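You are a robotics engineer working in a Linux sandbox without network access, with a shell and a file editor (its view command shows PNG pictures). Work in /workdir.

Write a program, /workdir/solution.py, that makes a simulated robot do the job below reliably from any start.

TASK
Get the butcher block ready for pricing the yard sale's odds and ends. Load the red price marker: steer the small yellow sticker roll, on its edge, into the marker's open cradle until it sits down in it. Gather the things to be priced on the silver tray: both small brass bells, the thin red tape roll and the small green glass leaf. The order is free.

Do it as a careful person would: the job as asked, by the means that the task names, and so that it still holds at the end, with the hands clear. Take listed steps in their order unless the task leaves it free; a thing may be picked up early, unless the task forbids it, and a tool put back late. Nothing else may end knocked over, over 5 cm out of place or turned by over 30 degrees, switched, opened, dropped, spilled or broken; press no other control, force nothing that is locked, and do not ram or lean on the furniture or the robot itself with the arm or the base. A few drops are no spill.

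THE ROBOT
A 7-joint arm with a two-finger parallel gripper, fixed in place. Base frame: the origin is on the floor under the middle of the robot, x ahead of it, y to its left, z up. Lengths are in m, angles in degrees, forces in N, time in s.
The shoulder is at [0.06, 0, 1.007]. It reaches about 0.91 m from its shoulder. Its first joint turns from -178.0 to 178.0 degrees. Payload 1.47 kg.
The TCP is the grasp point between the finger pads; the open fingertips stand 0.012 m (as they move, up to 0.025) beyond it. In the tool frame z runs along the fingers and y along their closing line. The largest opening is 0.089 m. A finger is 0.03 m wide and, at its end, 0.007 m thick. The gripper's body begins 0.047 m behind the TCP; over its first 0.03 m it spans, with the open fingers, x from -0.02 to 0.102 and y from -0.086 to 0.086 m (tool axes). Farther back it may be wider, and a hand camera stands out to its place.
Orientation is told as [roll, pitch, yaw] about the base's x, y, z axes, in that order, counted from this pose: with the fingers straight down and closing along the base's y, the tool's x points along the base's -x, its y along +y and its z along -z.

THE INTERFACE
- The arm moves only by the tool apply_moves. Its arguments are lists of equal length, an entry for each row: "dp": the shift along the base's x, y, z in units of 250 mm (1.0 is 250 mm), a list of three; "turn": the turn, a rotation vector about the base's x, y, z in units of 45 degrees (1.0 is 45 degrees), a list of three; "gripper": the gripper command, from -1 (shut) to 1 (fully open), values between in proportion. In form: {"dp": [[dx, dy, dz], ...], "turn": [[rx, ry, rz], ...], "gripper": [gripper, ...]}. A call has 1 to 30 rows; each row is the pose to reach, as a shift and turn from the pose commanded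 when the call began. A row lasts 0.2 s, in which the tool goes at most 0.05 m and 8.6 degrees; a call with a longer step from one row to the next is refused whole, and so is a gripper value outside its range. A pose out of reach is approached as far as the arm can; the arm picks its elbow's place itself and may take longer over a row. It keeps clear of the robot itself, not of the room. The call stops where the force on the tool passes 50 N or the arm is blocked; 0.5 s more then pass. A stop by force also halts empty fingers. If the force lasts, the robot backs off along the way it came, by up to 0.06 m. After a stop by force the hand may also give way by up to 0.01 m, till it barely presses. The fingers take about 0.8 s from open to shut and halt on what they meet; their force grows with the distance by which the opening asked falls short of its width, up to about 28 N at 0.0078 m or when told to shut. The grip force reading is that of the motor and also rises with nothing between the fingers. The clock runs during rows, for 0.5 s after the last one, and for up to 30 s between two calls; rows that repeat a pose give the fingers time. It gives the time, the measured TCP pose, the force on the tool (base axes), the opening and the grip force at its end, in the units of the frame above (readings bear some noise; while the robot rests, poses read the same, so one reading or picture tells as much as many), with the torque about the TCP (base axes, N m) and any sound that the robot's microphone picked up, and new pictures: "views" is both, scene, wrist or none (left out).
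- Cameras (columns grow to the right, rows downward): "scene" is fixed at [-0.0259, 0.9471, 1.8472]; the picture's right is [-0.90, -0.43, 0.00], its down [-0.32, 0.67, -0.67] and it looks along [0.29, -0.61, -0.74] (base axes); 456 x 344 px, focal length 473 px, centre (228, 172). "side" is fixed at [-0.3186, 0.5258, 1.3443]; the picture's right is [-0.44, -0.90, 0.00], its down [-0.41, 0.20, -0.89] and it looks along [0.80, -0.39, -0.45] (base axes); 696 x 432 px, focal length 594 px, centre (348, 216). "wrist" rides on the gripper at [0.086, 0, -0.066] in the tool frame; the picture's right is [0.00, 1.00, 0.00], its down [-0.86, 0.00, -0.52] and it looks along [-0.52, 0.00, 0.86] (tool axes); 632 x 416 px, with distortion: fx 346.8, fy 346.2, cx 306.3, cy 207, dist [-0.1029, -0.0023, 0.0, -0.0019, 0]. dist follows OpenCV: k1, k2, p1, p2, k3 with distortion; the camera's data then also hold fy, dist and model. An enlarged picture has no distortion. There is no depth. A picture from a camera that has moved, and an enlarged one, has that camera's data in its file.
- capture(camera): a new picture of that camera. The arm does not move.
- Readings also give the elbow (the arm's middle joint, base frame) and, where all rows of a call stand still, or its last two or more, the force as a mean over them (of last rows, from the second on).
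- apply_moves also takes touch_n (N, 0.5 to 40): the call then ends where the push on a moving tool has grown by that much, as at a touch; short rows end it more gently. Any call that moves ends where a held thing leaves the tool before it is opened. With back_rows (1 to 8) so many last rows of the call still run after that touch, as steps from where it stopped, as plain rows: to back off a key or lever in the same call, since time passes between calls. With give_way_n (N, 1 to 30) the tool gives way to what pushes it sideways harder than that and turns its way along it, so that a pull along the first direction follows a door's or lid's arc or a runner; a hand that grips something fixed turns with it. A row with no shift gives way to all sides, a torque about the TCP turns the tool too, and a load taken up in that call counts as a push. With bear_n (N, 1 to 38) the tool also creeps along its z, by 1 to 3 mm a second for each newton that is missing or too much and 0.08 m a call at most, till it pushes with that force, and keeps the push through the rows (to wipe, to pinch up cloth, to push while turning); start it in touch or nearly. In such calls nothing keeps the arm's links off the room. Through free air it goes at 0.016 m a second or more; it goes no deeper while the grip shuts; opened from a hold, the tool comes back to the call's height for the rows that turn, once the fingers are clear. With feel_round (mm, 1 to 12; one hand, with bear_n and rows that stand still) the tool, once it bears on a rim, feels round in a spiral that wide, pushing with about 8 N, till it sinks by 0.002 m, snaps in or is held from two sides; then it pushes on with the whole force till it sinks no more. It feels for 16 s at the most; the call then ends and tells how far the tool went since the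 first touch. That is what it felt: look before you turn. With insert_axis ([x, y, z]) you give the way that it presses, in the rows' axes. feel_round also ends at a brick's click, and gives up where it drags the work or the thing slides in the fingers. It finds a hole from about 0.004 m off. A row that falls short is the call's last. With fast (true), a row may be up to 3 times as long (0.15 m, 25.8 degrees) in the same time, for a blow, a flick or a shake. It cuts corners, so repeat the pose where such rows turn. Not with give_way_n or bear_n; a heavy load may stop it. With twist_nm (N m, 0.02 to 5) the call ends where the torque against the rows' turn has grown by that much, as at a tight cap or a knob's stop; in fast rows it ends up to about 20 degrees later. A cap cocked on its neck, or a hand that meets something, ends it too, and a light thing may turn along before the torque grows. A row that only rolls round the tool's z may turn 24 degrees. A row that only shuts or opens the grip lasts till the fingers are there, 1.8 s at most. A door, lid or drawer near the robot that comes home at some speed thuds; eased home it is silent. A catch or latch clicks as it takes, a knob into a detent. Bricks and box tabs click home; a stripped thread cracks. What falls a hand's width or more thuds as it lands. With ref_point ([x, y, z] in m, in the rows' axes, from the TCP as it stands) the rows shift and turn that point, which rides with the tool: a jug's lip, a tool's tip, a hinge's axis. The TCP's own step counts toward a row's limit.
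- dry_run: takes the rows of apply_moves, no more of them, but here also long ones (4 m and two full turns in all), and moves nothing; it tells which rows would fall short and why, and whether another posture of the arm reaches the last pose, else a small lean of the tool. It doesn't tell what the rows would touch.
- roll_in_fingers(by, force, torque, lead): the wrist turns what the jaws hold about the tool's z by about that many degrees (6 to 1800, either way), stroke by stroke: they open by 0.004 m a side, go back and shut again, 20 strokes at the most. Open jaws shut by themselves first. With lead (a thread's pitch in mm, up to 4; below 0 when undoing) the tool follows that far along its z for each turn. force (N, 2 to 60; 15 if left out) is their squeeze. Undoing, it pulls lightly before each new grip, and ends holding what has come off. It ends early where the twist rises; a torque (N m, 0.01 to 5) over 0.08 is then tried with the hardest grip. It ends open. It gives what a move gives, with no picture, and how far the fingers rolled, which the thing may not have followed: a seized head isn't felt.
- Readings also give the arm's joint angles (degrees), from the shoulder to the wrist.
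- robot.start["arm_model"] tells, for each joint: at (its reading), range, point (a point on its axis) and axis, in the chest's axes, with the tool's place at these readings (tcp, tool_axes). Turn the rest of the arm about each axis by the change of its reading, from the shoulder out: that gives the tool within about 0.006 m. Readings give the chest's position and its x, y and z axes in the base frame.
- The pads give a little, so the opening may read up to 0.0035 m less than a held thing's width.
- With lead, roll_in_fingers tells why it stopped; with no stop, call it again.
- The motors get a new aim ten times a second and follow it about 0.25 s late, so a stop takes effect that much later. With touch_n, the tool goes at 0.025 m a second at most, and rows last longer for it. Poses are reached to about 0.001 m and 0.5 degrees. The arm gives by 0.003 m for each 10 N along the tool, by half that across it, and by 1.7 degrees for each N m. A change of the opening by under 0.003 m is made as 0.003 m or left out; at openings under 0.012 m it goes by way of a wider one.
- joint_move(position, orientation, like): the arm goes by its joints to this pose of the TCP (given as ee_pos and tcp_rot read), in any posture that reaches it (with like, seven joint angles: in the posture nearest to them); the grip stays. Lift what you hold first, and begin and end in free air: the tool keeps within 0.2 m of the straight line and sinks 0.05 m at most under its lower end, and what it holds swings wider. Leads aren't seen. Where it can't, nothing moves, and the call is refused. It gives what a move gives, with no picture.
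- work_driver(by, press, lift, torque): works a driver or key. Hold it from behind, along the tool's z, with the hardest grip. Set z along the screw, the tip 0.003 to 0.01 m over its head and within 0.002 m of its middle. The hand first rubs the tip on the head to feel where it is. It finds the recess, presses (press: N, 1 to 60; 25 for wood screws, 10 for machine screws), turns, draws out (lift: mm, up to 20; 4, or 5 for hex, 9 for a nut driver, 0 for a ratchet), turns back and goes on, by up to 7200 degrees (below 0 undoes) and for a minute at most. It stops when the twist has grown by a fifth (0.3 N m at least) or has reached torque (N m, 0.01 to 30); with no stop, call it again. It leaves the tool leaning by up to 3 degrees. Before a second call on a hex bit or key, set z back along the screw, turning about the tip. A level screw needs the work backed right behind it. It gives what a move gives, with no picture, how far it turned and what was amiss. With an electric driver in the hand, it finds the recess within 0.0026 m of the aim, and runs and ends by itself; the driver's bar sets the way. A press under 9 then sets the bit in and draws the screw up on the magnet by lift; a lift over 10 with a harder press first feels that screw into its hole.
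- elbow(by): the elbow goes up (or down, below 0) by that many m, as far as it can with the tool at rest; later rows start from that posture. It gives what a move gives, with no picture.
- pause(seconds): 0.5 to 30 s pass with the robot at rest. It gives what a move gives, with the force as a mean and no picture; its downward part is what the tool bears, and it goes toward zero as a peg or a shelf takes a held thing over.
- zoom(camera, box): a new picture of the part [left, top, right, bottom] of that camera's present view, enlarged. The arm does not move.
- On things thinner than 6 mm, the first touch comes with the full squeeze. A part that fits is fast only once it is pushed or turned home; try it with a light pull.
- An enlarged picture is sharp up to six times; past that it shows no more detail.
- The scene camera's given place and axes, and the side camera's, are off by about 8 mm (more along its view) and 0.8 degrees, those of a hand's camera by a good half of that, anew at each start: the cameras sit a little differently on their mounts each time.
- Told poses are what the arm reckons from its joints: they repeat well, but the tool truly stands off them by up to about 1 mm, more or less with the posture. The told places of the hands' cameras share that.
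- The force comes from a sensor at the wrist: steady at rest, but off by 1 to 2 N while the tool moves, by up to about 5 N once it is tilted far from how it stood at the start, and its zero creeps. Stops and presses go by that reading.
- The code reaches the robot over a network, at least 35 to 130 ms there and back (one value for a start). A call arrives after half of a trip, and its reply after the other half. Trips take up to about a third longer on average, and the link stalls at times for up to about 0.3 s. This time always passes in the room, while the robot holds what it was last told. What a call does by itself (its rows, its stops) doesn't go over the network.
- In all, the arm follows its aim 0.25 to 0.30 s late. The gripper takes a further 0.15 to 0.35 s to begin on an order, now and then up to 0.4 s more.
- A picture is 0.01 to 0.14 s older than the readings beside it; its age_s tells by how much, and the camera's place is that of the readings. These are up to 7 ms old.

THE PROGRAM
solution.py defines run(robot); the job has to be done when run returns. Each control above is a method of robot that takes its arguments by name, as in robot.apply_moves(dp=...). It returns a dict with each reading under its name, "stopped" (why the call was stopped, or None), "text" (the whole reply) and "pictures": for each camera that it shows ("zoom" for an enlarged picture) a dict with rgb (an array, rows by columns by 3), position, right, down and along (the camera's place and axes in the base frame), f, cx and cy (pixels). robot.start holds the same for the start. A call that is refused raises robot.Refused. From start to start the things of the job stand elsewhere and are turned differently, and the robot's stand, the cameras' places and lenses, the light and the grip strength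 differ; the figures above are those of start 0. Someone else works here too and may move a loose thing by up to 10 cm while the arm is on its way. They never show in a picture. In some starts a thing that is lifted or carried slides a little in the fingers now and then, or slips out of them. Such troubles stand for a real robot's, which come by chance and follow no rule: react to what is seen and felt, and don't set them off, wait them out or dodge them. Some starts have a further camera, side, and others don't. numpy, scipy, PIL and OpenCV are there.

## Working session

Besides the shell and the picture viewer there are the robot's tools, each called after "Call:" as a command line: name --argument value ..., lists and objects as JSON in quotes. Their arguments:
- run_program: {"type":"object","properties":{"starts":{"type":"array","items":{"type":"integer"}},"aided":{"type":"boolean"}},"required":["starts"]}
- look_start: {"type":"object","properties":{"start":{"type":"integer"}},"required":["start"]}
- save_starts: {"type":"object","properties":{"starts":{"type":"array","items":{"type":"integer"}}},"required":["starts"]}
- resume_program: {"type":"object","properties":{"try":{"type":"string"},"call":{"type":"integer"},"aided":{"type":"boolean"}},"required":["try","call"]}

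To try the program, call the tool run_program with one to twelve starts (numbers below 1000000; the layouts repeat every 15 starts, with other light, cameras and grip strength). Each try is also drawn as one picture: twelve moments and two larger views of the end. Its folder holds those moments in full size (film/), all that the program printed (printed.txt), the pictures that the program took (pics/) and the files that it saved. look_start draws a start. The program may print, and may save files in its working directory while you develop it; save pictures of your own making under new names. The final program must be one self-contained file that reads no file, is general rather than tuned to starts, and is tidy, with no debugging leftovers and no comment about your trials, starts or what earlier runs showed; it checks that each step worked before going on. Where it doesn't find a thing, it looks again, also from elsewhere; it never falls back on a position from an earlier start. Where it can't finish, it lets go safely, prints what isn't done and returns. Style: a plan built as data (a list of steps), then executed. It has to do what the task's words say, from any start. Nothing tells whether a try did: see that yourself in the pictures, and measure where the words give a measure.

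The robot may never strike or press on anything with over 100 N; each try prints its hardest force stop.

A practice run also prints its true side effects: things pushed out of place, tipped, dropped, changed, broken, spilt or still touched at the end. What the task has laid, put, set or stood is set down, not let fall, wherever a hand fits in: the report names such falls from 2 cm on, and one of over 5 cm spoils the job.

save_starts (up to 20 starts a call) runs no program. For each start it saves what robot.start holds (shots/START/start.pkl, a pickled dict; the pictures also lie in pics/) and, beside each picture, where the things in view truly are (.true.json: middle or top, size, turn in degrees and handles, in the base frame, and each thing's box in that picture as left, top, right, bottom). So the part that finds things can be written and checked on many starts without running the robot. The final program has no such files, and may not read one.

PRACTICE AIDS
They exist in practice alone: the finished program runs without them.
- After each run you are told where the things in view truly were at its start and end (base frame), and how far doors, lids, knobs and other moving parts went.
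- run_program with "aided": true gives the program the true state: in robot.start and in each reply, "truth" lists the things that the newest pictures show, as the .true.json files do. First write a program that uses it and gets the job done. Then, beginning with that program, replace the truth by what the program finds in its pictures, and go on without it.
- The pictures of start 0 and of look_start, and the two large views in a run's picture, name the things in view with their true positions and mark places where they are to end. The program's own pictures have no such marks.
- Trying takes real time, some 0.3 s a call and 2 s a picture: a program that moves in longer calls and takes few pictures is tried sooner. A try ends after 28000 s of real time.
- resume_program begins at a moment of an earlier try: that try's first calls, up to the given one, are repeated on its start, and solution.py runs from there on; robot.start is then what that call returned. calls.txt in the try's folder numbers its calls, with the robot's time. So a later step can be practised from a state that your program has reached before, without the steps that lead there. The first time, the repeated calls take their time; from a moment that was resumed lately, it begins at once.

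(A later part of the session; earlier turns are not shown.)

View /workdir/v/scene0.png

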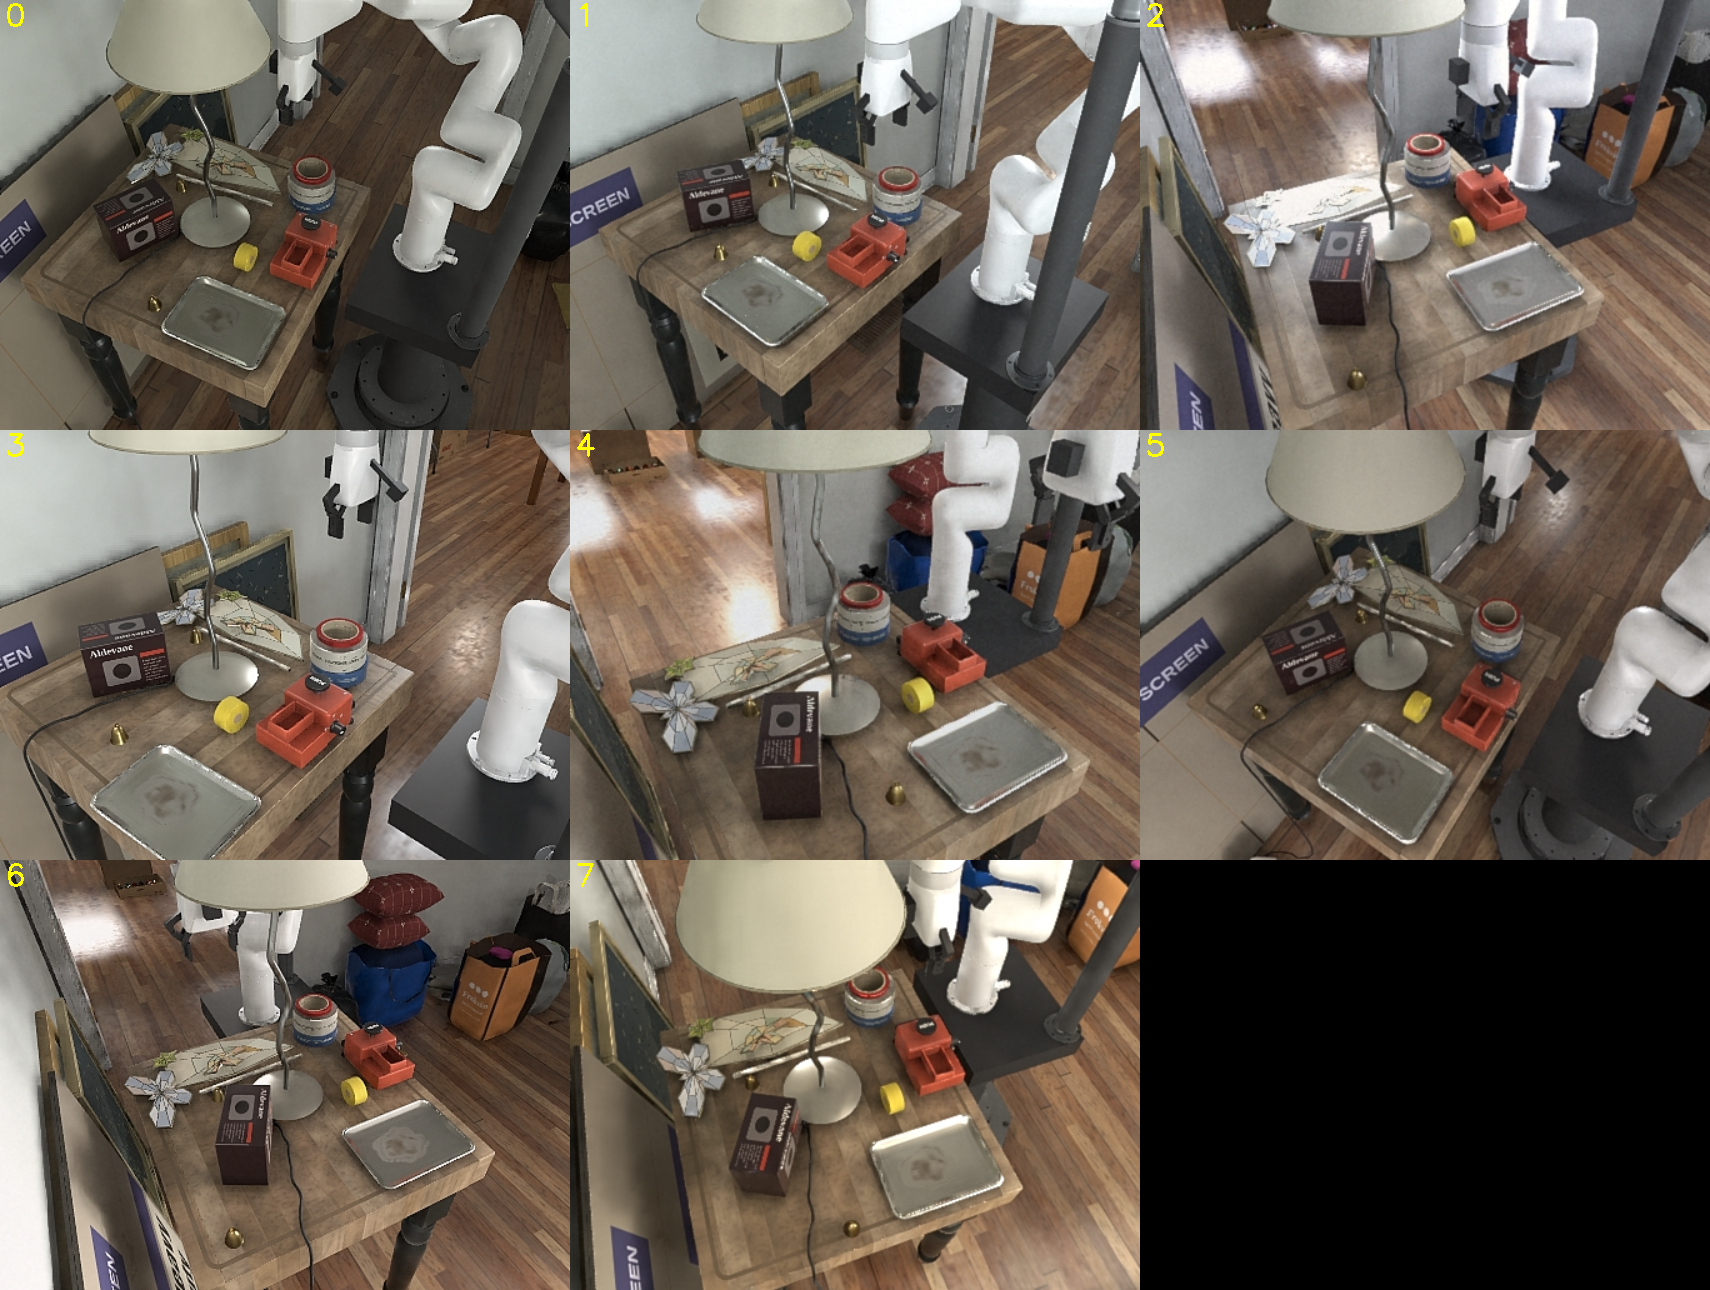

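View /workdir/v/wrist0.png

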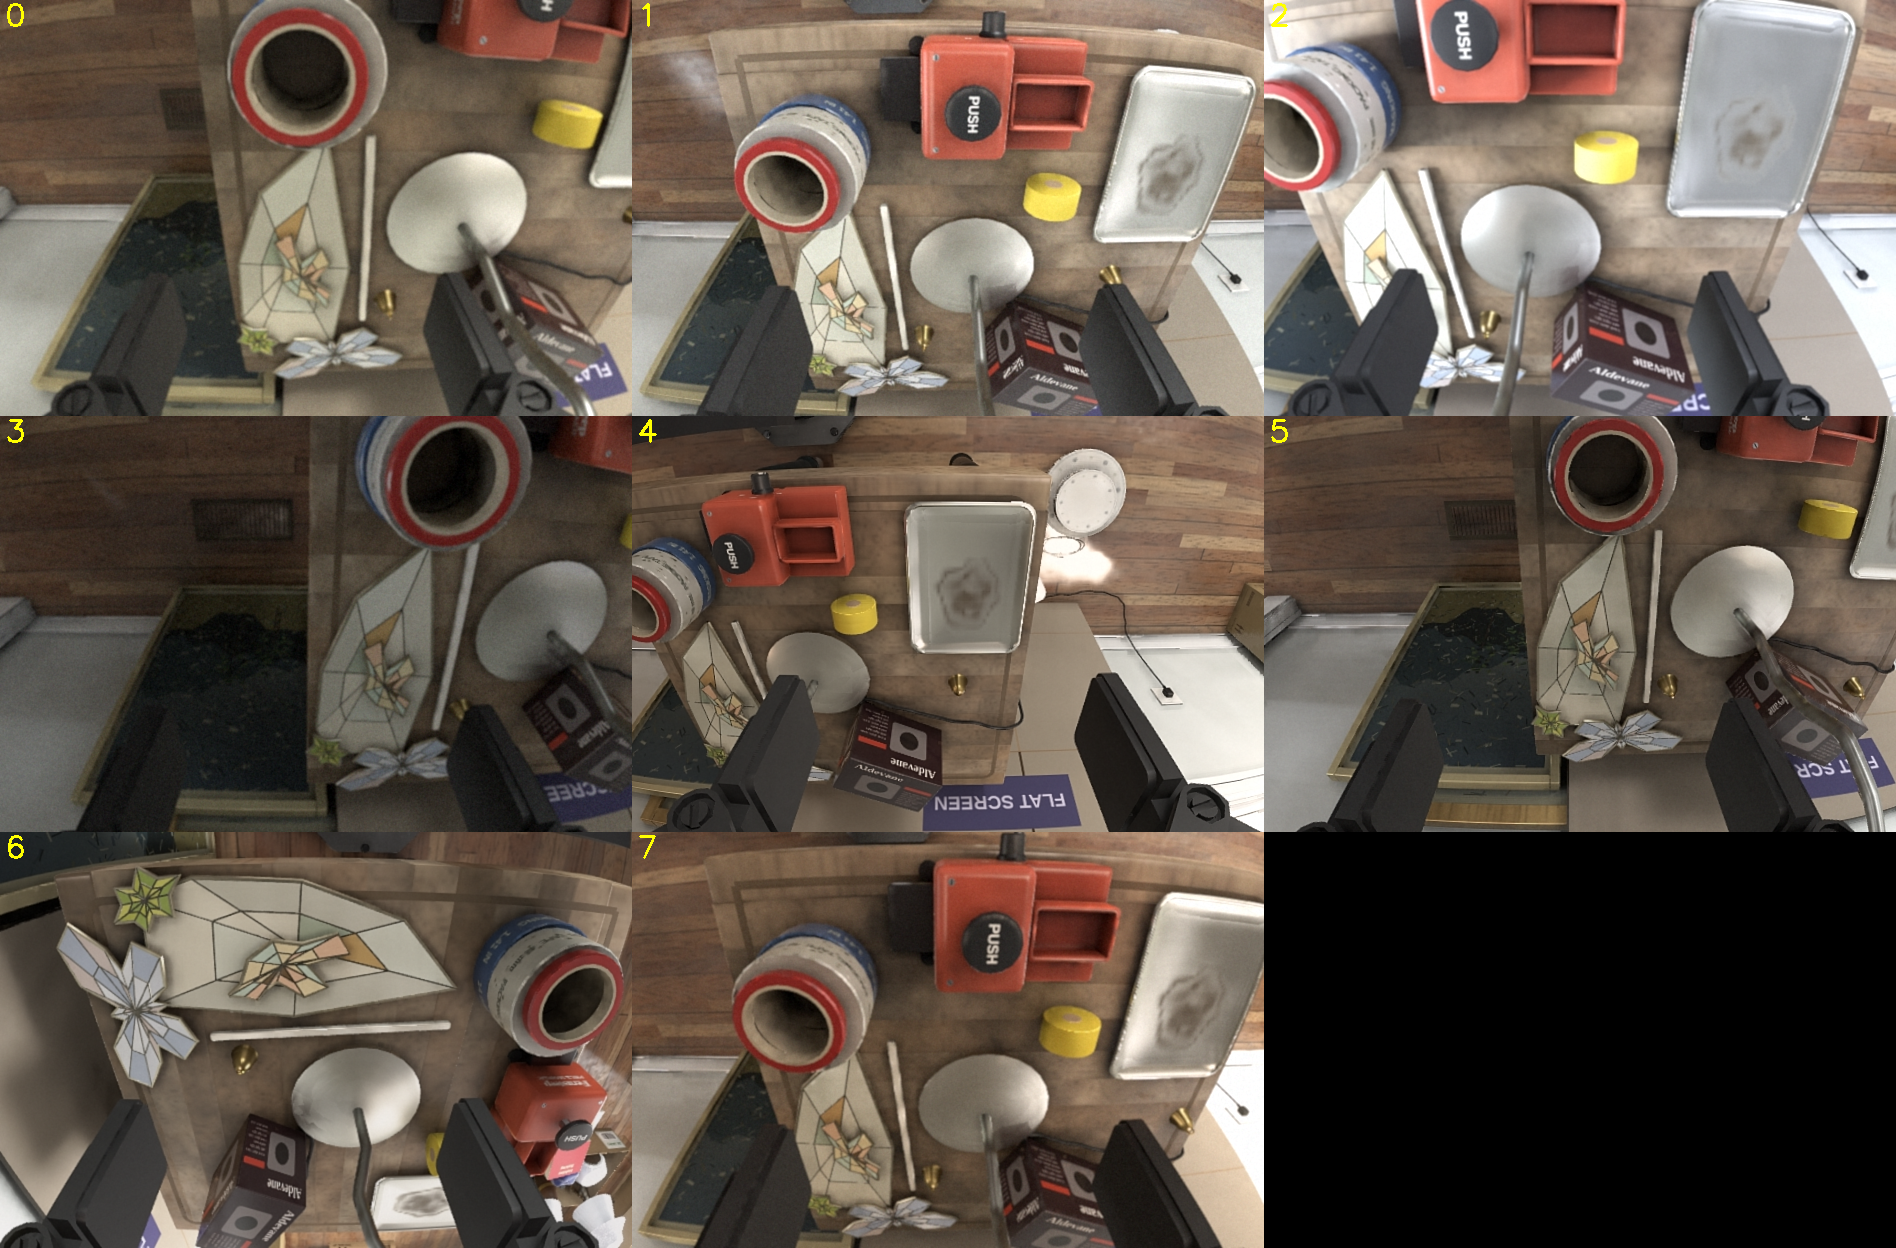

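View /workdir/v/scene1.png

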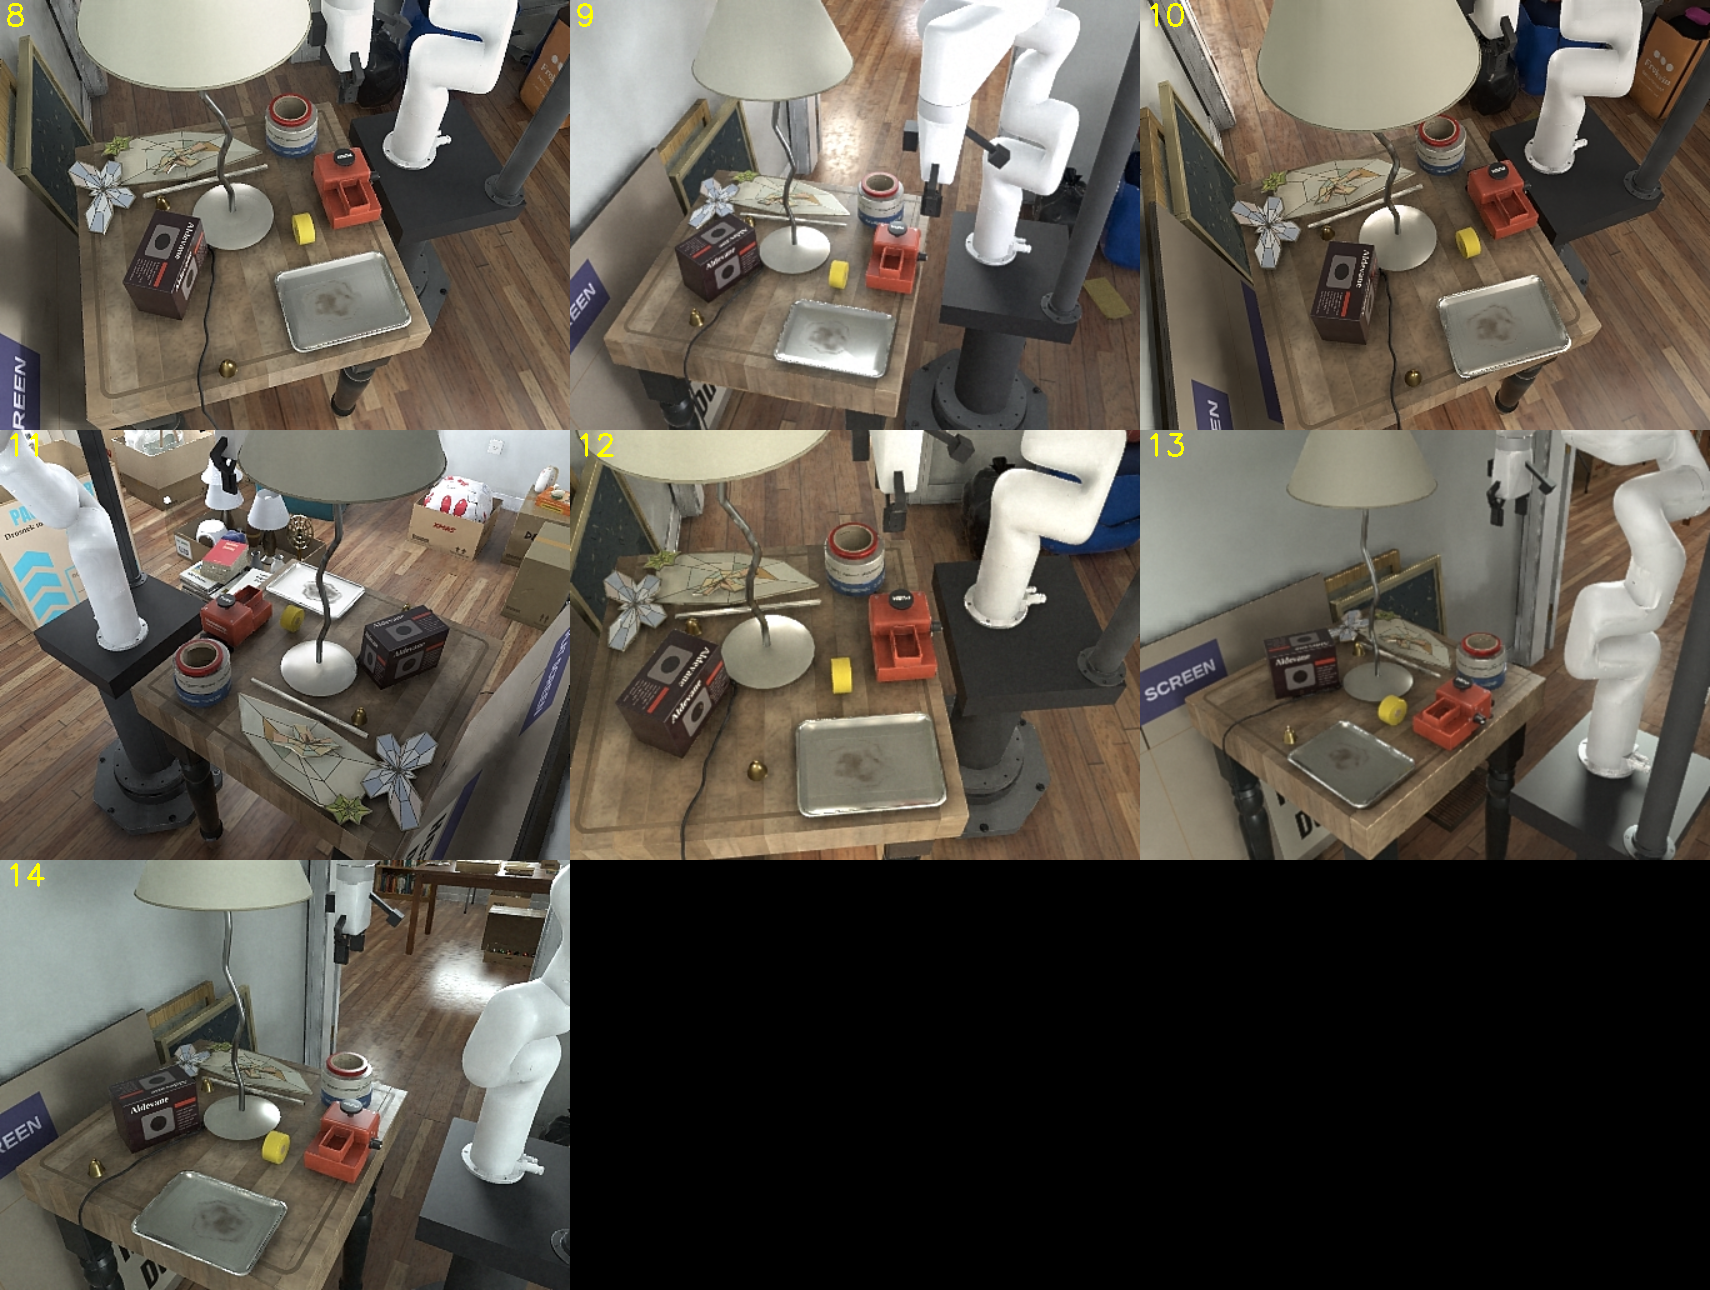

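```bash
cd /workdir; cat > lib0.py <<'E'
import numpy as np, pickle, time
from scipy.spatial.transform import Rotation as Rot
R0=np.diag([-1.,1,-1])
def rot_of(rpy): return Rot.from_euler('xyz',rpy,degrees=True).as_matrix()@R0
def rpy_of(R): return Rot.from_matrix(R@R0).as_euler('xyz',degrees=True)
class A:
    def __init__(s,robot):
        s.r=robot; s.last=robot.start; s.g=1.0; s.log=[]
    def rec(s,tag,r):
        s.last=r if 'ee_pos' in r else s.last
        s.log.append((tag,{k:v for k,v in r.items()}))
        print(tag,{k:r.get(k) for k in ['t','ee_pos','tcp_rot','force','opening','grasp_force','joint angles','elbow','stopped']})
        return r
    def go(s,p,rpy=None,g=None,step=0.04,views=None,tag='go',**kw):
        p0=np.array(s.last['ee_pos']); Ra=rot_of(s.last['tcp_rot'])
        Rb=Ra if rpy is None else rot_of(rpy)
        rv=Rot.from_matrix(Rb@Ra.T).as_rotvec(degrees=True); d=np.array(p)-p0
        if g is not None: s.g=g
        n=int(max(1,np.ceil(np.linalg.norm(d)/step),np.ceil(np.linalg.norm(rv)/8)))
        f=np.arange(1,n+1)[:,None]/n
        if views: kw['views']=views
        return s.rec(tag,s.r.apply_moves(dp=(f*d/.25).tolist(),turn=(f*rv/45).tolist(),gripper=[s.g]*n,**kw))
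    def save(s): pickle.dump(s.log,open('log.pkl','wb'))
E
cat lib0.py > solution.py; cat >> solution.py <<'E'
def run(robot):
    a=A(robot)
    t=time.time()
    r=a.rec('zoom',robot.zoom(camera='scene',box=[80,0,240,120])); print(r['text'], r['pictures']['zoom']['rgb'].shape, time.time()-t)
    r=a.rec('zoom',robot.zoom(camera='wrist',box=[200,250,420,400])); print(r['text'], r['pictures']['zoom']['rgb'].shape, time.time()-t)
    r=a.rec('cap',robot.capture(camera='wrist')); print(r['text'], time.time()-t)
    r=a.go([0.35,0.0,1.05],views='both'); print(r['text'], time.time()-t)
    r=a.go([0.33,0.25,1.02],views='both')
    r=a.go([0.33,0.25,1.0],[0,0,90],views='both')
    r=a.go([0.40,0.41,1.0],[0,0,0],views='both')
    r=a.go([0.33,0.25,1.02],[0,0,0])
    r=a.go([0.38,0.0,1.02],[0,0,0])
    r=a.go([0.45,-0.08,1.0],[0,0,0],views='both')
    r=a.go([0.6,-0.10,0.98],[0,0,0],views='both')
    r=a.go([0.72,-0.08,0.93],[0,0,0],views='both')
    r=robot.dry_run(dp=[[0.4,0,0],[1,0,0]],turn=[[0,0,0]]*2,gripper=[1,1]); print(r)
    r=a.go([0.6,-0.10,0.98],[0,0,0])
    r=a.go([0.4,-0.10,1.02],[0,0,0])
    r=a.rec('elbow',robot.elbow(by=0.1)); print(r['text'])
    r=a.rec('jm',robot.joint_move(position=[0.4,-0.1,1.02],orientation=[0,0,0],like=[-16,-20,0,100,0,90,164])); print(r['text'])
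    r=a.go([0.4,-0.05,1.02],[0,0,0],views='both')
    print(time.time()-t)
    a.save()
E
```

```text
(no output)
```

Call:
run_program --starts '[0]' --aided true

```text
start 0: the program ran to its end; ended at 32 s after 18 calls; force stops 0; side effects: wavy lamp tipped; suncatcher fan tipped; wavy lamp on the floor; suncatcher fan on the floor; suncatcher bird on the floor; suncatcher leaf broken; picture: runs/002_start0/film.png
truly, at the start (base frame, m): price sticker roll middle [0.39, 0.26, 0.833], turned 0.0 degrees; price marker cradle top [0.28, 0.229, 0.854], turned 0.0 degrees; electrical tape roll middle [0.347, 0.001, 0.895], turned 0.0 degrees; silver tray middle [0.36, 0.41, 0.811], turned 0.0 degrees; small brass bell middle [0.514, 0.438, 0.819], turned 42.0 degrees; small brass bell middle [0.65, 0.115, 0.819], turned 14.0 degrees; leaf suncatcher middle [0.725, -0.065, 0.812], turned 30.0 degrees; packing tape roll middle [0.345, 0.006, 0.865], turned 40.0 degrees; wavy table lamp middle [0.528, 0.176, 1.14], turned 0.0 degrees; masking tape roll middle [0.343, 0.004, 0.823], turned 0.0 degrees; price marker plunger middle [0.28, 0.16, 0.901], slid to -0.0 (shut 0.0, open 0.014); price marker middle [0.28, 0.172, 0.842], turned 0.0 degrees; hanging rod middle [0.55, 0.078, 0.809], turned 3.0 degrees; bird suncatcher middle [0.597, 0.007, 0.812], turned 20.0 degrees; price dial middle [0.22, 0.18, 0.847], turned to 0.0 degrees (shut 0.0, open 140.0); stained glass panel middle [0.575, -0.008, 0.807], turned -4.0 degrees
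truly, at the end (base frame, m): price sticker roll middle [0.365, 0.279, 0.834], turned -40.0 degrees; price marker cradle top [0.276, 0.227, 0.854], turned -2.0 degrees; electrical tape roll middle [0.341, -0.016, 0.895], turned -1.0 degrees; silver tray middle [0.36, 0.41, 0.811], turned 0.0 degrees; small brass bell middle [0.514, 0.438, 0.819], turned 42.0 degrees; small brass bell middle [0.653, 0.114, 0.819], turned 17.0 degrees; leaf suncatcher middle [11.501, 9.902, -59.999], turned -114.0 degrees; packing tape roll middle [0.339, -0.013, 0.865], turned 38.0 degrees; masking tape roll middle [0.343, 0.003, 0.823], turned 0.0 degrees; price marker plunger middle [0.273, 0.158, 0.901], slid to -0.0 (shut 0.0, open 0.014); hanging rod middle [0.582, -0.043, 0.809], turned 56.0 degrees; price marker middle [0.274, 0.17, 0.842], turned -2.0 degrees; price dial middle [0.214, 0.181, 0.847], turned to 0.0 degrees (shut 0.0, open 140.0); butcher block table middle [0.52, 0.207, 0.402], turned 0.0 degrees
truly, parts that move: price marker plunger slides from 0 (shut) to 14 (open) mm: -0 at the start, -0 to -0 on the way, -0 at the end; price dial turns from 0 (shut) to 140 (open) degrees: 0 at the start, 0 to 0 on the way, 0 at the end
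92]}, {'name': 'packing tape roll', 'centre': [0.339, -0.013, 0.865], 'size': [0.112, 0.107, 0.048], 'yaw': 38.0, 'tilt': 0, 'foot_top_z': [0.841, 0.889]}, {'name': 'masking tape roll', 'centre': [0.343, 0.003, 0.823], 'size': [0.116, 0.11, 0.036], 'yaw': 0.0, 'tilt': 0, 'foot_top_z': [0.805, 0.841]}, {'name': 'butcher block table', 'centre': [0.52, 0.207, 0.402], 'size': [0.6, 0.6, 0.805], 'yaw': 0.0, 'tilt': 0, 'foot_top_z': [0.0, 0.805]}], 'pictures': {}}
go {'t': 21.1, 'ee_pos': [0.6008, -0.0979, 0.9797], 'tcp_rot': [-0.1, 0.1, 0.0], 'force': [0.3, 0.9, -0.6], 'opening': 0.0888, 'grasp_force': 0.1, 'joint angles': [116.9, -79.7, -66.7, 89.9, -78.9, 113.0, -148.9], 'elbow': [0.232, -0.232, 1.0801], 'stopped': None}
go {'t': 23.0, 'ee_pos': [0.3994, -0.1005, 1.0202], 'tcp_rot': [0.1, -0.1, 0.0], 'force': [0.1, 0.7, -0.7], 'opening': 0.0888, 'grasp_force': 0.0, 'joint angles': [90.1, -87.5, -48.3, 124.1, -61.2, 121.5, -136.5], 'elbow': [0.1, -0.2909, 1.0552], 'stopped': None}
elbow {'t': 24.2, 'ee_pos': [0.3997, -0.1001, 1.0206], 'tcp_rot': [0.2, 0.2, 0.0], 'force': [0.5, 0.5, -0.6], 'opening': 0.0888, 'grasp_force': 0.1, 'joint angles': [72.1, -65.6, -54.5, 126.5, -48.7, 100.4, -149.5], 'elbow': [0.022, -0.2548, 1.1561], 'stopped': None}
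t: 24.2
ee_pos: [0.3997, -0.1001, 1.0206]
tcp_rot: [0.2, 0.2, 0.0]
force: [0.5, 0.5, -0.6]
ft_torque: [-0.07, 0.08, -0.01]
opening: 0.0888
grasp_force: 0.1
joint angles: [72.1, -65.6, -54.5, 126.5, -48.7, 100.4, -149.5]
elbow: [0.022, -0.2548, 1.1561]
chest position: [0.0, 0.0002, 1.0069]
chest axes: [[1.0, 0.0, 0.0], [0.0, 1.0, 0.0], [0.0, 0.0, 1.0]]
jm {'t': 31.1, 'ee_pos': [0.4004, -0.1, 1.0198], 'tcp_rot': [0.0, 0.1, -0.1], 'force': [0.1, 0.8, -0.7], 'opening': 0.0888, 'grasp_force': 0.1, 'joint angles': [-38.5, -25.4, 18.5, 131.3, 8.1, 73.2, 156.1], 'elbow': [0.0069, 0.0631, 1.293], 'stopped': None}
t: 31.1
ee_pos: [0.4004, -0.1, 1.0198]
tcp_rot: [0.0, 0.1, -0.1]
force: [0.1, 0.8, -0.7]
ft_torque: [-0.11, 0.02, 0.0]
opening: 0.0888
grasp_force: 0.1
joint angles: [-38.5, -25.4, 18.5, 131.3, 8.1, 73.2, 156.1]
elbow: [0.0069, 0.0631, 1.293]
chest position: [0.0, 0.0002, 1.0069]
chest axes: [[1.0, 0.0, 0.0], [0.0, 1.0, 0.0], [0.0, 0.0, 1.0]]
go {'t': 32.1, 'ee_pos': [0.3997, -0.0495, 1.0201], 'tcp_rot': [-0.1, 0.2, 0.0], 'force': [0.3, 0.8, -0.4], 'opening': 0.0888, 'grasp_force': 0.0, 'joint angles': [-35.6, -28.7, 22.5, 133.0, 10.8, 74.3, 161.4], 'elbow': [-0.0081, 0.0729, 1.2869], 'stopped': None}
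186.90185046195984
```

View /workdir/runs/002_start0/film.png

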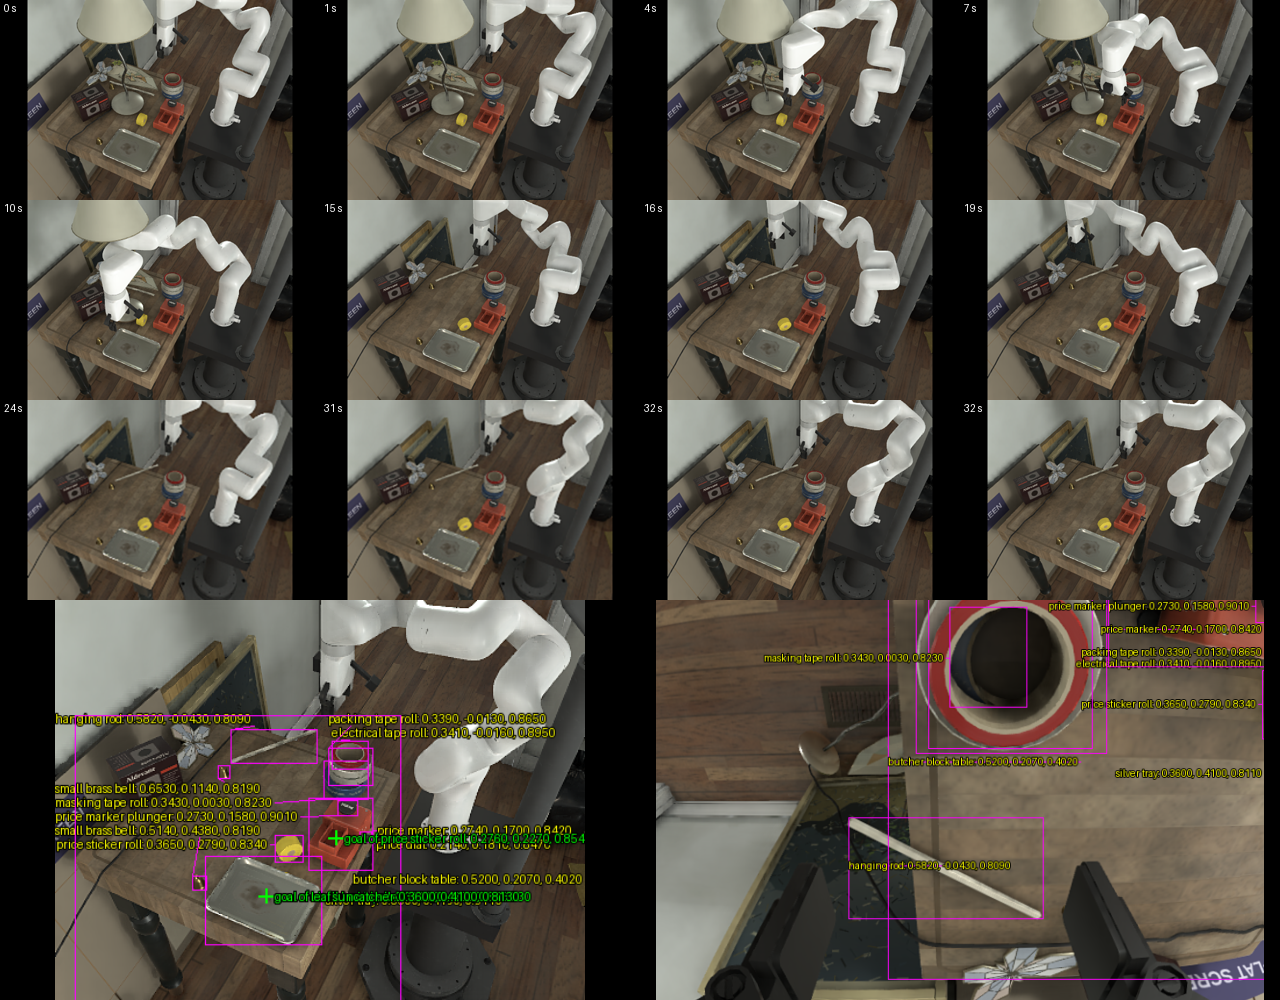

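```bash
cd /workdir/runs/002_start0; ls . film pics; cat calls.txt | cut -c1-200; grep -v "^ft_\|^chest\|^force\|^open\|^grasp" printed.txt | cut -c1-420
```

```text
.:
calls.txt
film
film.png
log.pkl
pics
printed.txt
solution.py

film:
00_0s.png
01_1s.png
02_4s.png
03_7s.png
04_10s.png
05_15s.png
06_16s.png
07_19s.png
08_24s.png
09_31s.png
10_32s.png
11_32s.png

pics:
000_scene.json
000_scene.png
000_side.json
000_side.png
000_wrist.json
000_wrist.png
001_zoom.json
001_zoom.png
002_zoom.json
002_zoom.png
003_wrist.json
003_wrist.png
004_scene.json
004_scene.png
004_wrist.json
004_wrist.png
005_scene.json
005_scene.png
005_wrist.json
005_wrist.png
006_scene.json
006_scene.png
006_wrist.json
006_wrist.png
007_scene.json
007_scene.png
007_wrist.json
007_wrist.png
010_scene.json
010_scene.png
010_wrist.json
010_wrist.png
011_scene.json
011_scene.png
011_wrist.json
011_wrist.png
012_scene.json
012_scene.png
012_wrist.json
012_wrist.png
020_scene.json
020_scene.png
020_wrist.json
020_wrist.png
1 0.1 s zoom
2 0.2 s zoom
3 0.3 s capture
4 1.4 s apply_moves
5 3.5 s apply_moves
6 6.6 s apply_moves
7 9.7 s apply_moves
8 11.4 s apply_moves
9 13.6 s apply_moves
10 14.9 s apply_moves
11 16.4 s apply_moves
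12 18.7 s apply_moves
13 18.8 s dry_run
14 21.1 s apply_moves
15 23.0 s apply_moves
16 24.2 s elbow
17 31.1 s joint_move
18 32.1 s apply_moves
zoom {'t': None, 'ee_pos': None, 'tcp_rot': None, 'force': None, 'opening': None, 'grasp_force': None, 'joint angles': None, 'elbow': None, 'stopped': None}
2.85 times; it has an f, cx and cy of its own (344, 456, 3) 0.6456196308135986
zoom {'t': None, 'ee_pos': None, 'tcp_rot': None, 'force': None, 'opening': None, 'grasp_force': None, 'joint angles': None, 'elbow': None, 'stopped': None}
2.59 times; it has an f, cx and cy of its own (415, 632, 3) 1.4572551250457764
cap {'t': None, 'ee_pos': None, 'tcp_rot': None, 'force': None, 'opening': None, 'grasp_force': None, 'joint angles': None, 'elbow': None, 'stopped': None}
taken 2.3151206970214844
go {'t': 1.4, 'ee_pos': [0.3498, -0.0, 1.0498], 'tcp_rot': [-0.1, 0.0, 0.0], 'force': [-0.1, 0.5, -0.2], 'opening': 0.0888, 'grasp_force': 0.0, 'joint angles': [76.1, -64.7, -42.6, 132.3, -38.7, 101.9, -134.6], 'elbow': [0.0351, -0.2499, 1.1671], 'stopped': None}
t: 1.4
ee_pos: [0.3498, -0.0, 1.0498]
tcp_rot: [-0.1, 0.0, 0.0]
joint angles: [76.1, -64.7, -42.6, 132.3, -38.7, 101.9, -134.6]
elbow: [0.0351, -0.2499, 1.1671]
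joints allow a turn about the tool's z of: [360.0, -80.0]
go {'t': 3.5, 'ee_pos': [0.3295, 0.2503, 1.0197], 'tcp_rot': [-0.3, 0.0, -0.1], 'force': [0.7, 0.1, -0.6], 'opening': 0.0888, 'grasp_force': 0.0, 'joint angles': [102.1, -34.1, -47.2, 128.0, -25.0, 78.2, -114.0], 'elbow': [0.1262, -0.124, 1.2698], 'stopped': None}
go {'t': 6.6, 'ee_pos': [0.3309, 0.2489, 0.999], 'tcp_rot': [0.2, 0.0, 90.2], 'force': [0.5, 0.6, -0.8], 'opening': 0.0888, 'grasp_force': 0.0, 'joint angles': [139.4, -75.8, -56.4, 126.1, -57.3, 106.8, -175.4], 'elbow': [0.2989, -0.1472, 1.1071], 'stopped': None}
go {'t': 9.7, 'ee_pos': [0.3997, 0.411, 1.0017], 'tcp_rot': [-0.1, -0.1, -0.1], 'force': [0.1, 0.5, -0.4], 'opening': 0.0888, 'grasp_force': 0.1, 'joint angles': [167.8, -51.1, -85.7, 93.8, -51.1, 91.0, -96.5], 'elbow': [0.2919, 0.0032, 1.1939], 'stopped': None}
go {'t': 11.4, 'ee_pos': [0.3302, 0.2494, 1.0197], 'tcp_rot': [0.0, -0.2, -0.1], 'force': [0.8, 0.6, -0.6], 'opening': 0.0888, 'grasp_force': 0.0, 'joint angles': [129.5, -60.1, -56.5, 125.2, -46.8, 95.9, -93.7], 'elbow': [0.2459, -0.157, 1.178], 'stopped': None}
go {'t': 13.6, 'ee_pos': [0.38, -0.0006, 1.0207], 'tcp_rot': [0.4, 0.2, -0.1], 'force': [0.0, 0.7, -0.8], 'opening': 0.0888, 'grasp_force': 0.1, 'joint angles': [98.0, -83.8, -47.5, 129.8, -54.6, 116.3, -121.0], 'elbow': [0.138, -0.2792, 1.0738], 'stopped': None}
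go {'t': 14.9, 'ee_pos': [0.4495, -0.0792, 0.9988], 'tcp_rot': [-0.1, 0.2, 0.0], 'force': [0.1, 0.8, -0.6], 'opening': 0.0888, 'grasp_force': 0.1, 'joint angles': [97.5, -85.9, -54.5, 119.6, -66.6, 118.1, -135.7], 'elbow': [0.1401, -0.282, 1.0589], 'stopped': None}
go {'t': 16.4, 'ee_pos': [0.6009, -0.0992, 0.9803], 'tcp_rot': [-0.2, 0.2, 0.0], 'force': [0.7, 0.2, -0.4], 'opening': 0.0888, 'grasp_force': 0.0, 'joint angles': [117.0, -79.7, -66.6, 89.6, -79.0, 113.3, -149.1], 'elbow': [0.2321, -0.232, 1.08], 'stopped': None}
go {'t': 18.7, 'ee_pos': [0.7193, -0.082, 0.9299], 'tcp_rot': [-0.1, -0.3, 0.0], 'force': [0.4, 0.8, -0.6], 'opening': 0.0888, 'grasp_force': 0.1, 'joint angles': [140.4, -79.3, -76.6, 57.5, -88.2, 106.8, -160.6], 'elbow': [0.3129, -0.1429, 1.073], 'stopped': None}
{'stopped': None, 'text': 'would fall short: row 1, 2 (row 1: joint 7 at its end (1 is at the shoulder); short by 0.062 m and 0.0 degrees; no clear posture reaches the last pose from here)', 'would fall short': 'row 1, 2 (row 1: joint 7 at its end (1 is at the shoulder); short by 0.062 m and 0.0 degrees; no clear posture reaches the last pose from here)', 'truth': [{'name': 'price sticker roll', 'centre': [0.365, 0.2
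go {'t': 21.1, 'ee_pos': [0.6008, -0.0979, 0.9797], 'tcp_rot': [-0.1, 0.1, 0.0], 'force': [0.3, 0.9, -0.6], 'opening': 0.0888, 'grasp_force': 0.1, 'joint angles': [116.9, -79.7, -66.7, 89.9, -78.9, 113.0, -148.9], 'elbow': [0.232, -0.232, 1.0801], 'stopped': None}
go {'t': 23.0, 'ee_pos': [0.3994, -0.1005, 1.0202], 'tcp_rot': [0.1, -0.1, 0.0], 'force': [0.1, 0.7, -0.7], 'opening': 0.0888, 'grasp_force': 0.0, 'joint angles': [90.1, -87.5, -48.3, 124.1, -61.2, 121.5, -136.5], 'elbow': [0.1, -0.2909, 1.0552], 'stopped': None}
elbow {'t': 24.2, 'ee_pos': [0.3997, -0.1001, 1.0206], 'tcp_rot': [0.2, 0.2, 0.0], 'force': [0.5, 0.5, -0.6], 'opening': 0.0888, 'grasp_force': 0.1, 'joint angles': [72.1, -65.6, -54.5, 126.5, -48.7, 100.4, -149.5], 'elbow': [0.022, -0.2548, 1.1561], 'stopped': None}
t: 24.2
ee_pos: [0.3997, -0.1001, 1.0206]
tcp_rot: [0.2, 0.2, 0.0]
joint angles: [72.1, -65.6, -54.5, 126.5, -48.7, 100.4, -149.5]
elbow: [0.022, -0.2548, 1.1561]
jm {'t': 31.1, 'ee_pos': [0.4004, -0.1, 1.0198], 'tcp_rot': [0.0, 0.1, -0.1], 'force': [0.1, 0.8, -0.7], 'opening': 0.0888, 'grasp_force': 0.1, 'joint angles': [-38.5, -25.4, 18.5, 131.3, 8.1, 73.2, 156.1], 'elbow': [0.0069, 0.0631, 1.293], 'stopped': None}
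t: 31.1
ee_pos: [0.4004, -0.1, 1.0198]
tcp_rot: [0.0, 0.1, -0.1]
joint angles: [-38.5, -25.4, 18.5, 131.3, 8.1, 73.2, 156.1]
elbow: [0.0069, 0.0631, 1.293]
go {'t': 32.1, 'ee_pos': [0.3997, -0.0495, 1.0201], 'tcp_rot': [-0.1, 0.2, 0.0], 'force': [0.3, 0.8, -0.4], 'opening': 0.0888, 'grasp_force': 0.0, 'joint angles': [-35.6, -28.7, 22.5, 133.0, 10.8, 74.3, 161.4], 'elbow': [-0.0081, 0.0729, 1.2869], 'stopped': None}
186.90185046195984
```

```bash
cd /workdir; cat > kin.py <<'E'
import numpy as np
from scipy.spatial.transform import Rotation as Rot
# modified DH (alpha, a, d)
MDH=[(0,0,0),(-90,0,0),(90,0,0.293),(90,0.0525,0),(90,0.0775,0.3425),(90,0,0),(-90,0.076,0.097)]
def frames(q,sh=(0.06,0,1.007)):
    T=np.eye(4); T[:3,3]=sh; out=[]
    for (al,a,d),th in zip(MDH,np.radians(q)):
        ca,sa=np.cos(np.radians(al)),np.sin(np.radians(al)); c,s=np.cos(th),np.sin(th)
        T=T@np.array([[c,-s,0,a],[s*ca,c*ca,-sa,-sa*d],[s*sa,c*sa,ca,ca*d],[0,0,0,1]])
        out.append(T)
    return out
E
python3 - <<'E'
import pickle,numpy as np
from kin import *
from lib0 import *
np.set_printoptions(precision=4,suppress=True,linewidth=150)
s=pickle.load(open('shots/0/start.pkl','rb')); m=s['arm_model']
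F=frames(m['at'],(0.06,0,0))
for f,p,a in zip(F,m['point'],m['axis']): print(f[:3,3],p,f[:3,2],a)
print(F[-1][:3,:3].T, m['tool_axes'], F[-1][:3,:3].T@(np.array(m['tcp'])-F[-1][:3,3]))
L=pickle.load(open('runs/002_start0/log.pkl','rb'))
for tag,r in L+[('s',pickle.load(open(f'shots/{i}/start.pkl','rb'))) for i in range(15)]:
    if 'ee_pos' in r:
        F=frames(r['joint angles']); T=F[-1]
        print(T[:3,:3].T@(np.array(r['ee_pos'])-T[:3,3]), Rot.from_matrix(T[:3,:3].T@rot_of(r['tcp_rot'])).as_rotvec(degrees=True), F[3][:3,3]-r['elbow'])
E
```

```text
[0.06 0.   0.  ] [0.06, 0.0, 0.0] [0. 0. 1.] [0.0, 0.0, 1.0]
[0.06 0.   0.  ] [0.06, 0.0, 0.0] [-0.9907  0.1364  0.    ] [-0.9907, 0.1364, 0.0]
[ 0.0258 -0.2482  0.1519] [0.0258, -0.2482, 0.1519] [-0.1167 -0.8472  0.5183] [-0.1167, -0.8472, 0.5183]
[ 0.0667 -0.2354  0.1821] [0.0667, -0.2354, 0.1821] [ 0.6154 -0.4713 -0.6318] [-0.6154, 0.4713, 0.6318]
[ 0.225  -0.3924  0.4534] [0.3369, -0.0478, 0.3053] [ 0.5823 -0.2685  0.7674] [0.7123, 0.6758, 0.1897]
[ 0.225  -0.3924  0.4534] [0.3369, -0.0478, 0.3053] [-0.1288  0.9015  0.4131] [-0.6882, 0.7255, -0.0004]
[ 0.3457 -0.3702  0.4426] [0.3919, 0.0044, 0.2082] [ 0.6766  0.3844 -0.628 ] [-0.0007, -0.0013, -1.0]
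[[-0.6143  0.765  -0.1936]
 [ 0.4059  0.5168  0.7538]
 [ 0.6766  0.3844 -0.628 ]] [[-1.0, 0.0007, 0.0007], [0.0007, 1.0, -0.0013], [-0.0007, -0.0013, -1.0]] [ 0.3325 -0.0774  0.4164]
[ 0.3961 -0.176   0.4368] [ 54.6483  38.5607 -51.8523] [-0.0003  0.0003  0.0001]
[ 0.3553 -0.426   0.3687] [ 60.2199  34.0228 -31.4624] [-0.0003  0.0003 -0.0002]
[0.2588 0.2191 0.3831] [ 20.6157  37.4558 -58.1716] [-0.0002  0.0002 -0.0001]
[ 0.0433 -0.0088  0.184 ] [ 4.7884  0.5168 -5.8568] [-0.0004  0.0003  0.0002]
[ 0.2435 -0.3129  0.3944] [ 48.4557  -2.2023 -51.0208] [ 0.0003 -0.      0.0002]
[ 0.2812 -0.0895  0.4136] [ 54.3353  -0.89   -58.1639] [ 0.0003 -0.0001  0.0001]
[0.2248 0.0887 0.3105] [ 34.8059  -1.137  -47.8966] [ 0.0001 -0.     -0.0005]
[-0.0017 -0.0042  0.1496] [-0.2859  0.055   0.8055] [ 0.      0.0003 -0.0001]
[ 0.148  -0.3401  0.2166] [-18.4198   4.2159  62.2036] [-0.0003  0.0002  0.0004]
[-0.0004 -0.0013  0.1501] [-0.066   0.0646  0.2574] [-0.0003  0.     -0.0003]
[0.2301 0.0612 0.3569] [ 45.3732   2.3    -50.9437] [-0.0003 -0.0002 -0.0005]
[0.3794 0.0311 0.4025] [ 32.9344  36.5722 -53.9683] [ 0.0005 -0.0003 -0.0003]
[0.6042 0.2121 0.3349] [-30.1114  76.095   11.1232] [0.0003 0.0002 0.    ]
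[0.6432 0.1463 0.3277] [-22.8508  81.4043  15.5274] [-0.      0.0006  0.0004]
[ 0.3328 -0.0775  0.4163] [ 41.773   31.8504 -42.8204] [-0.     -0.0005  0.0001]
[ 0.3804 -0.2918  0.4318] [ 52.8589  55.8576 -13.5753] [-0.0001 -0.0006  0.0002]
[ 0.411  -0.2884  0.402 ] [ 46.0722  54.0049 -13.4088] [0.0004 0.0005 0.0002]
[0.252  0.0402 0.3697] [ 18.5222  33.4209 -27.2926] [ 0.0003 -0.0001 -0.0002]
[-0.0071  0.0167  0.0732] [-9.5108 -4.2288 -0.096 ] [-0.      0.0002  0.0001]
[0.1694 0.0205 0.3617] [ 22.6104  28.4075 -20.7851] [-0.0003 -0.0002  0.    ]
[0.4165 0.3819 0.4031] [-58.335   61.5019   3.2223] [ 0.0001 -0.     -0.0003]
[ 0.4343 -0.3225  0.4138] [ 55.6873  61.265  -16.7303] [0.0003 0.0004 0.0003]
[ 0.4089 -0.2629  0.432 ] [ 52.6472  56.9721 -23.2311] [0.0003 0.     0.0004]
[ 0.0236 -0.0603  0.2733] [17.2075  6.8101  0.0624] [ 0.0004 -0.0001 -0.0002]
[ 0.166  -0.0528  0.3953] [ 30.7589  32.0563 -13.9344] [ 0.0002  0.0001 -0.0001]
[ 0.142  -0.0918  0.3698] [25.0103 27.69   -4.5963] [-0.0003  0.0004 -0.0006]
[ 0.4073 -0.2631  0.4319] [ 52.7212  56.7045 -23.2249] [ 0.0004 -0.0001  0.0002]
[0.0527 0.0166 0.2548] [-6.5247 14.1558  1.1212] [ 0.0001 -0.0001  0.    ]
[0.1914 0.0441 0.3633] [-12.3565  34.2126   3.9224] [ 0.0001  0.0002 -0.0003]
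```

View /workdir/runs/002_start0/pics/002_zoom.png

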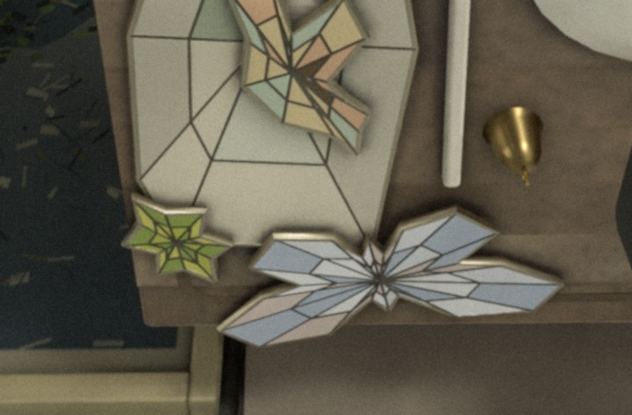

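```bash
cd /workdir; python3 - <<'E'
import pickle,numpy as np
from kin import *
from lib0 import *
from scipy.optimize import least_squares
np.set_printoptions(precision=4,suppress=True,linewidth=150)
L=pickle.load(open('runs/002_start0/log.pkl','rb'))
S=[pickle.load(open(f'shots/{i}/start.pkl','rb')) for i in range(15)]
rs=[r for t,r in L if 'ee_pos' in r]+S
def res(x,pr=False):
    o=[]
    for r in rs:
        q=np.array(r['joint angles']); q[3]=-q[3]; q=q+x[:7]
        T=frames(q)[-1]
        e=np.r_[T[:3,3]+T[:3,2]*x[7]-r['ee_pos'], Rot.from_matrix(T[:3,:3].T@rot_of(r['tcp_rot'])).as_rotvec()*0.3]
        o.append(e)
        if pr: print(e)
    return np.concatenate(o)
x=least_squares(res,np.r_[0,0,0,180,0,0,0,0.15]); print(x.x, np.abs(x.fun).max())
for s in S:
    m=s['arm_model']; q=np.array(m['at']); q[3]=180-q[3]
    F=frames(q,(0.06,0,0)); print(np.abs(np.array([f[:3,3] for f in F])-m['point']).max(), F[-1][:3,:3].T@(np.array(m['tcp'])-F[-1][:3,3]), m['range'][3])
E
```

```text
[  0.0128   0.004    0.0082 180.0286  -0.0034   0.0317   0.0036   0.1499] 0.0006080413364448756
4.9726125584709235e-05 [0.     0.0001 0.1498] [-3.0, 181.0]
6.553504165582313e-05 [0.     0.0001 0.1499] [-3.0, 181.0]
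6.923561432403691e-05 [ 0.     -0.      0.1498] [-3.0, 181.0]
5.0767313838018246e-05 [ 0.     -0.      0.1498] [-3.0, 181.0]
8.32192779813834e-05 [-0.0001  0.      0.1497] [-3.0, 181.0]
5.0279034859518346e-05 [-0.      0.      0.1498] [-3.0, 181.0]
5.71808415715247e-05 [0.     0.     0.1498] [-3.0, 181.0]
6.817587780086343e-05 [ 0.     -0.      0.1497] [-3.0, 181.0]
6.250787390849055e-05 [-0.     -0.      0.1499] [-3.0, 181.0]
6.932484957195006e-05 [ 0.     -0.      0.1499] [-3.0, 181.0]
7.336294118787112e-05 [0.     0.     0.1498] [-3.0, 181.0]
7.076784793369484e-05 [0.     0.     0.1498] [-3.0, 181.0]
6.534349897302505e-05 [-0.     -0.      0.1498] [-3.0, 181.0]
6.549543925059298e-05 [0.     0.0001 0.1498] [-3.0, 181.0]
4.142826267094341e-05 [-0.     -0.      0.1498] [-3.0, 181.0]
```

```bash
cd /workdir; python3 - <<'E'
import cv2,numpy as np,os
rng=[1,2,3,4,6,8,12,13,14]
ims=[cv2.imread(f'shots/{i}/pics/000_side.png') for i in rng]
for i,im in zip(rng,ims): cv2.putText(im,str(i),(5,25),0,1,(0,255,255),2)
cv2.imwrite(f'v/side.png',cv2.resize(np.vstack([np.hstack(ims[j:j+3]) for j in range(0,len(ims),3)]),None,fx=0.9,fy=0.9,interpolation=cv2.INTER_AREA))
E
```

```text
(no output)
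```

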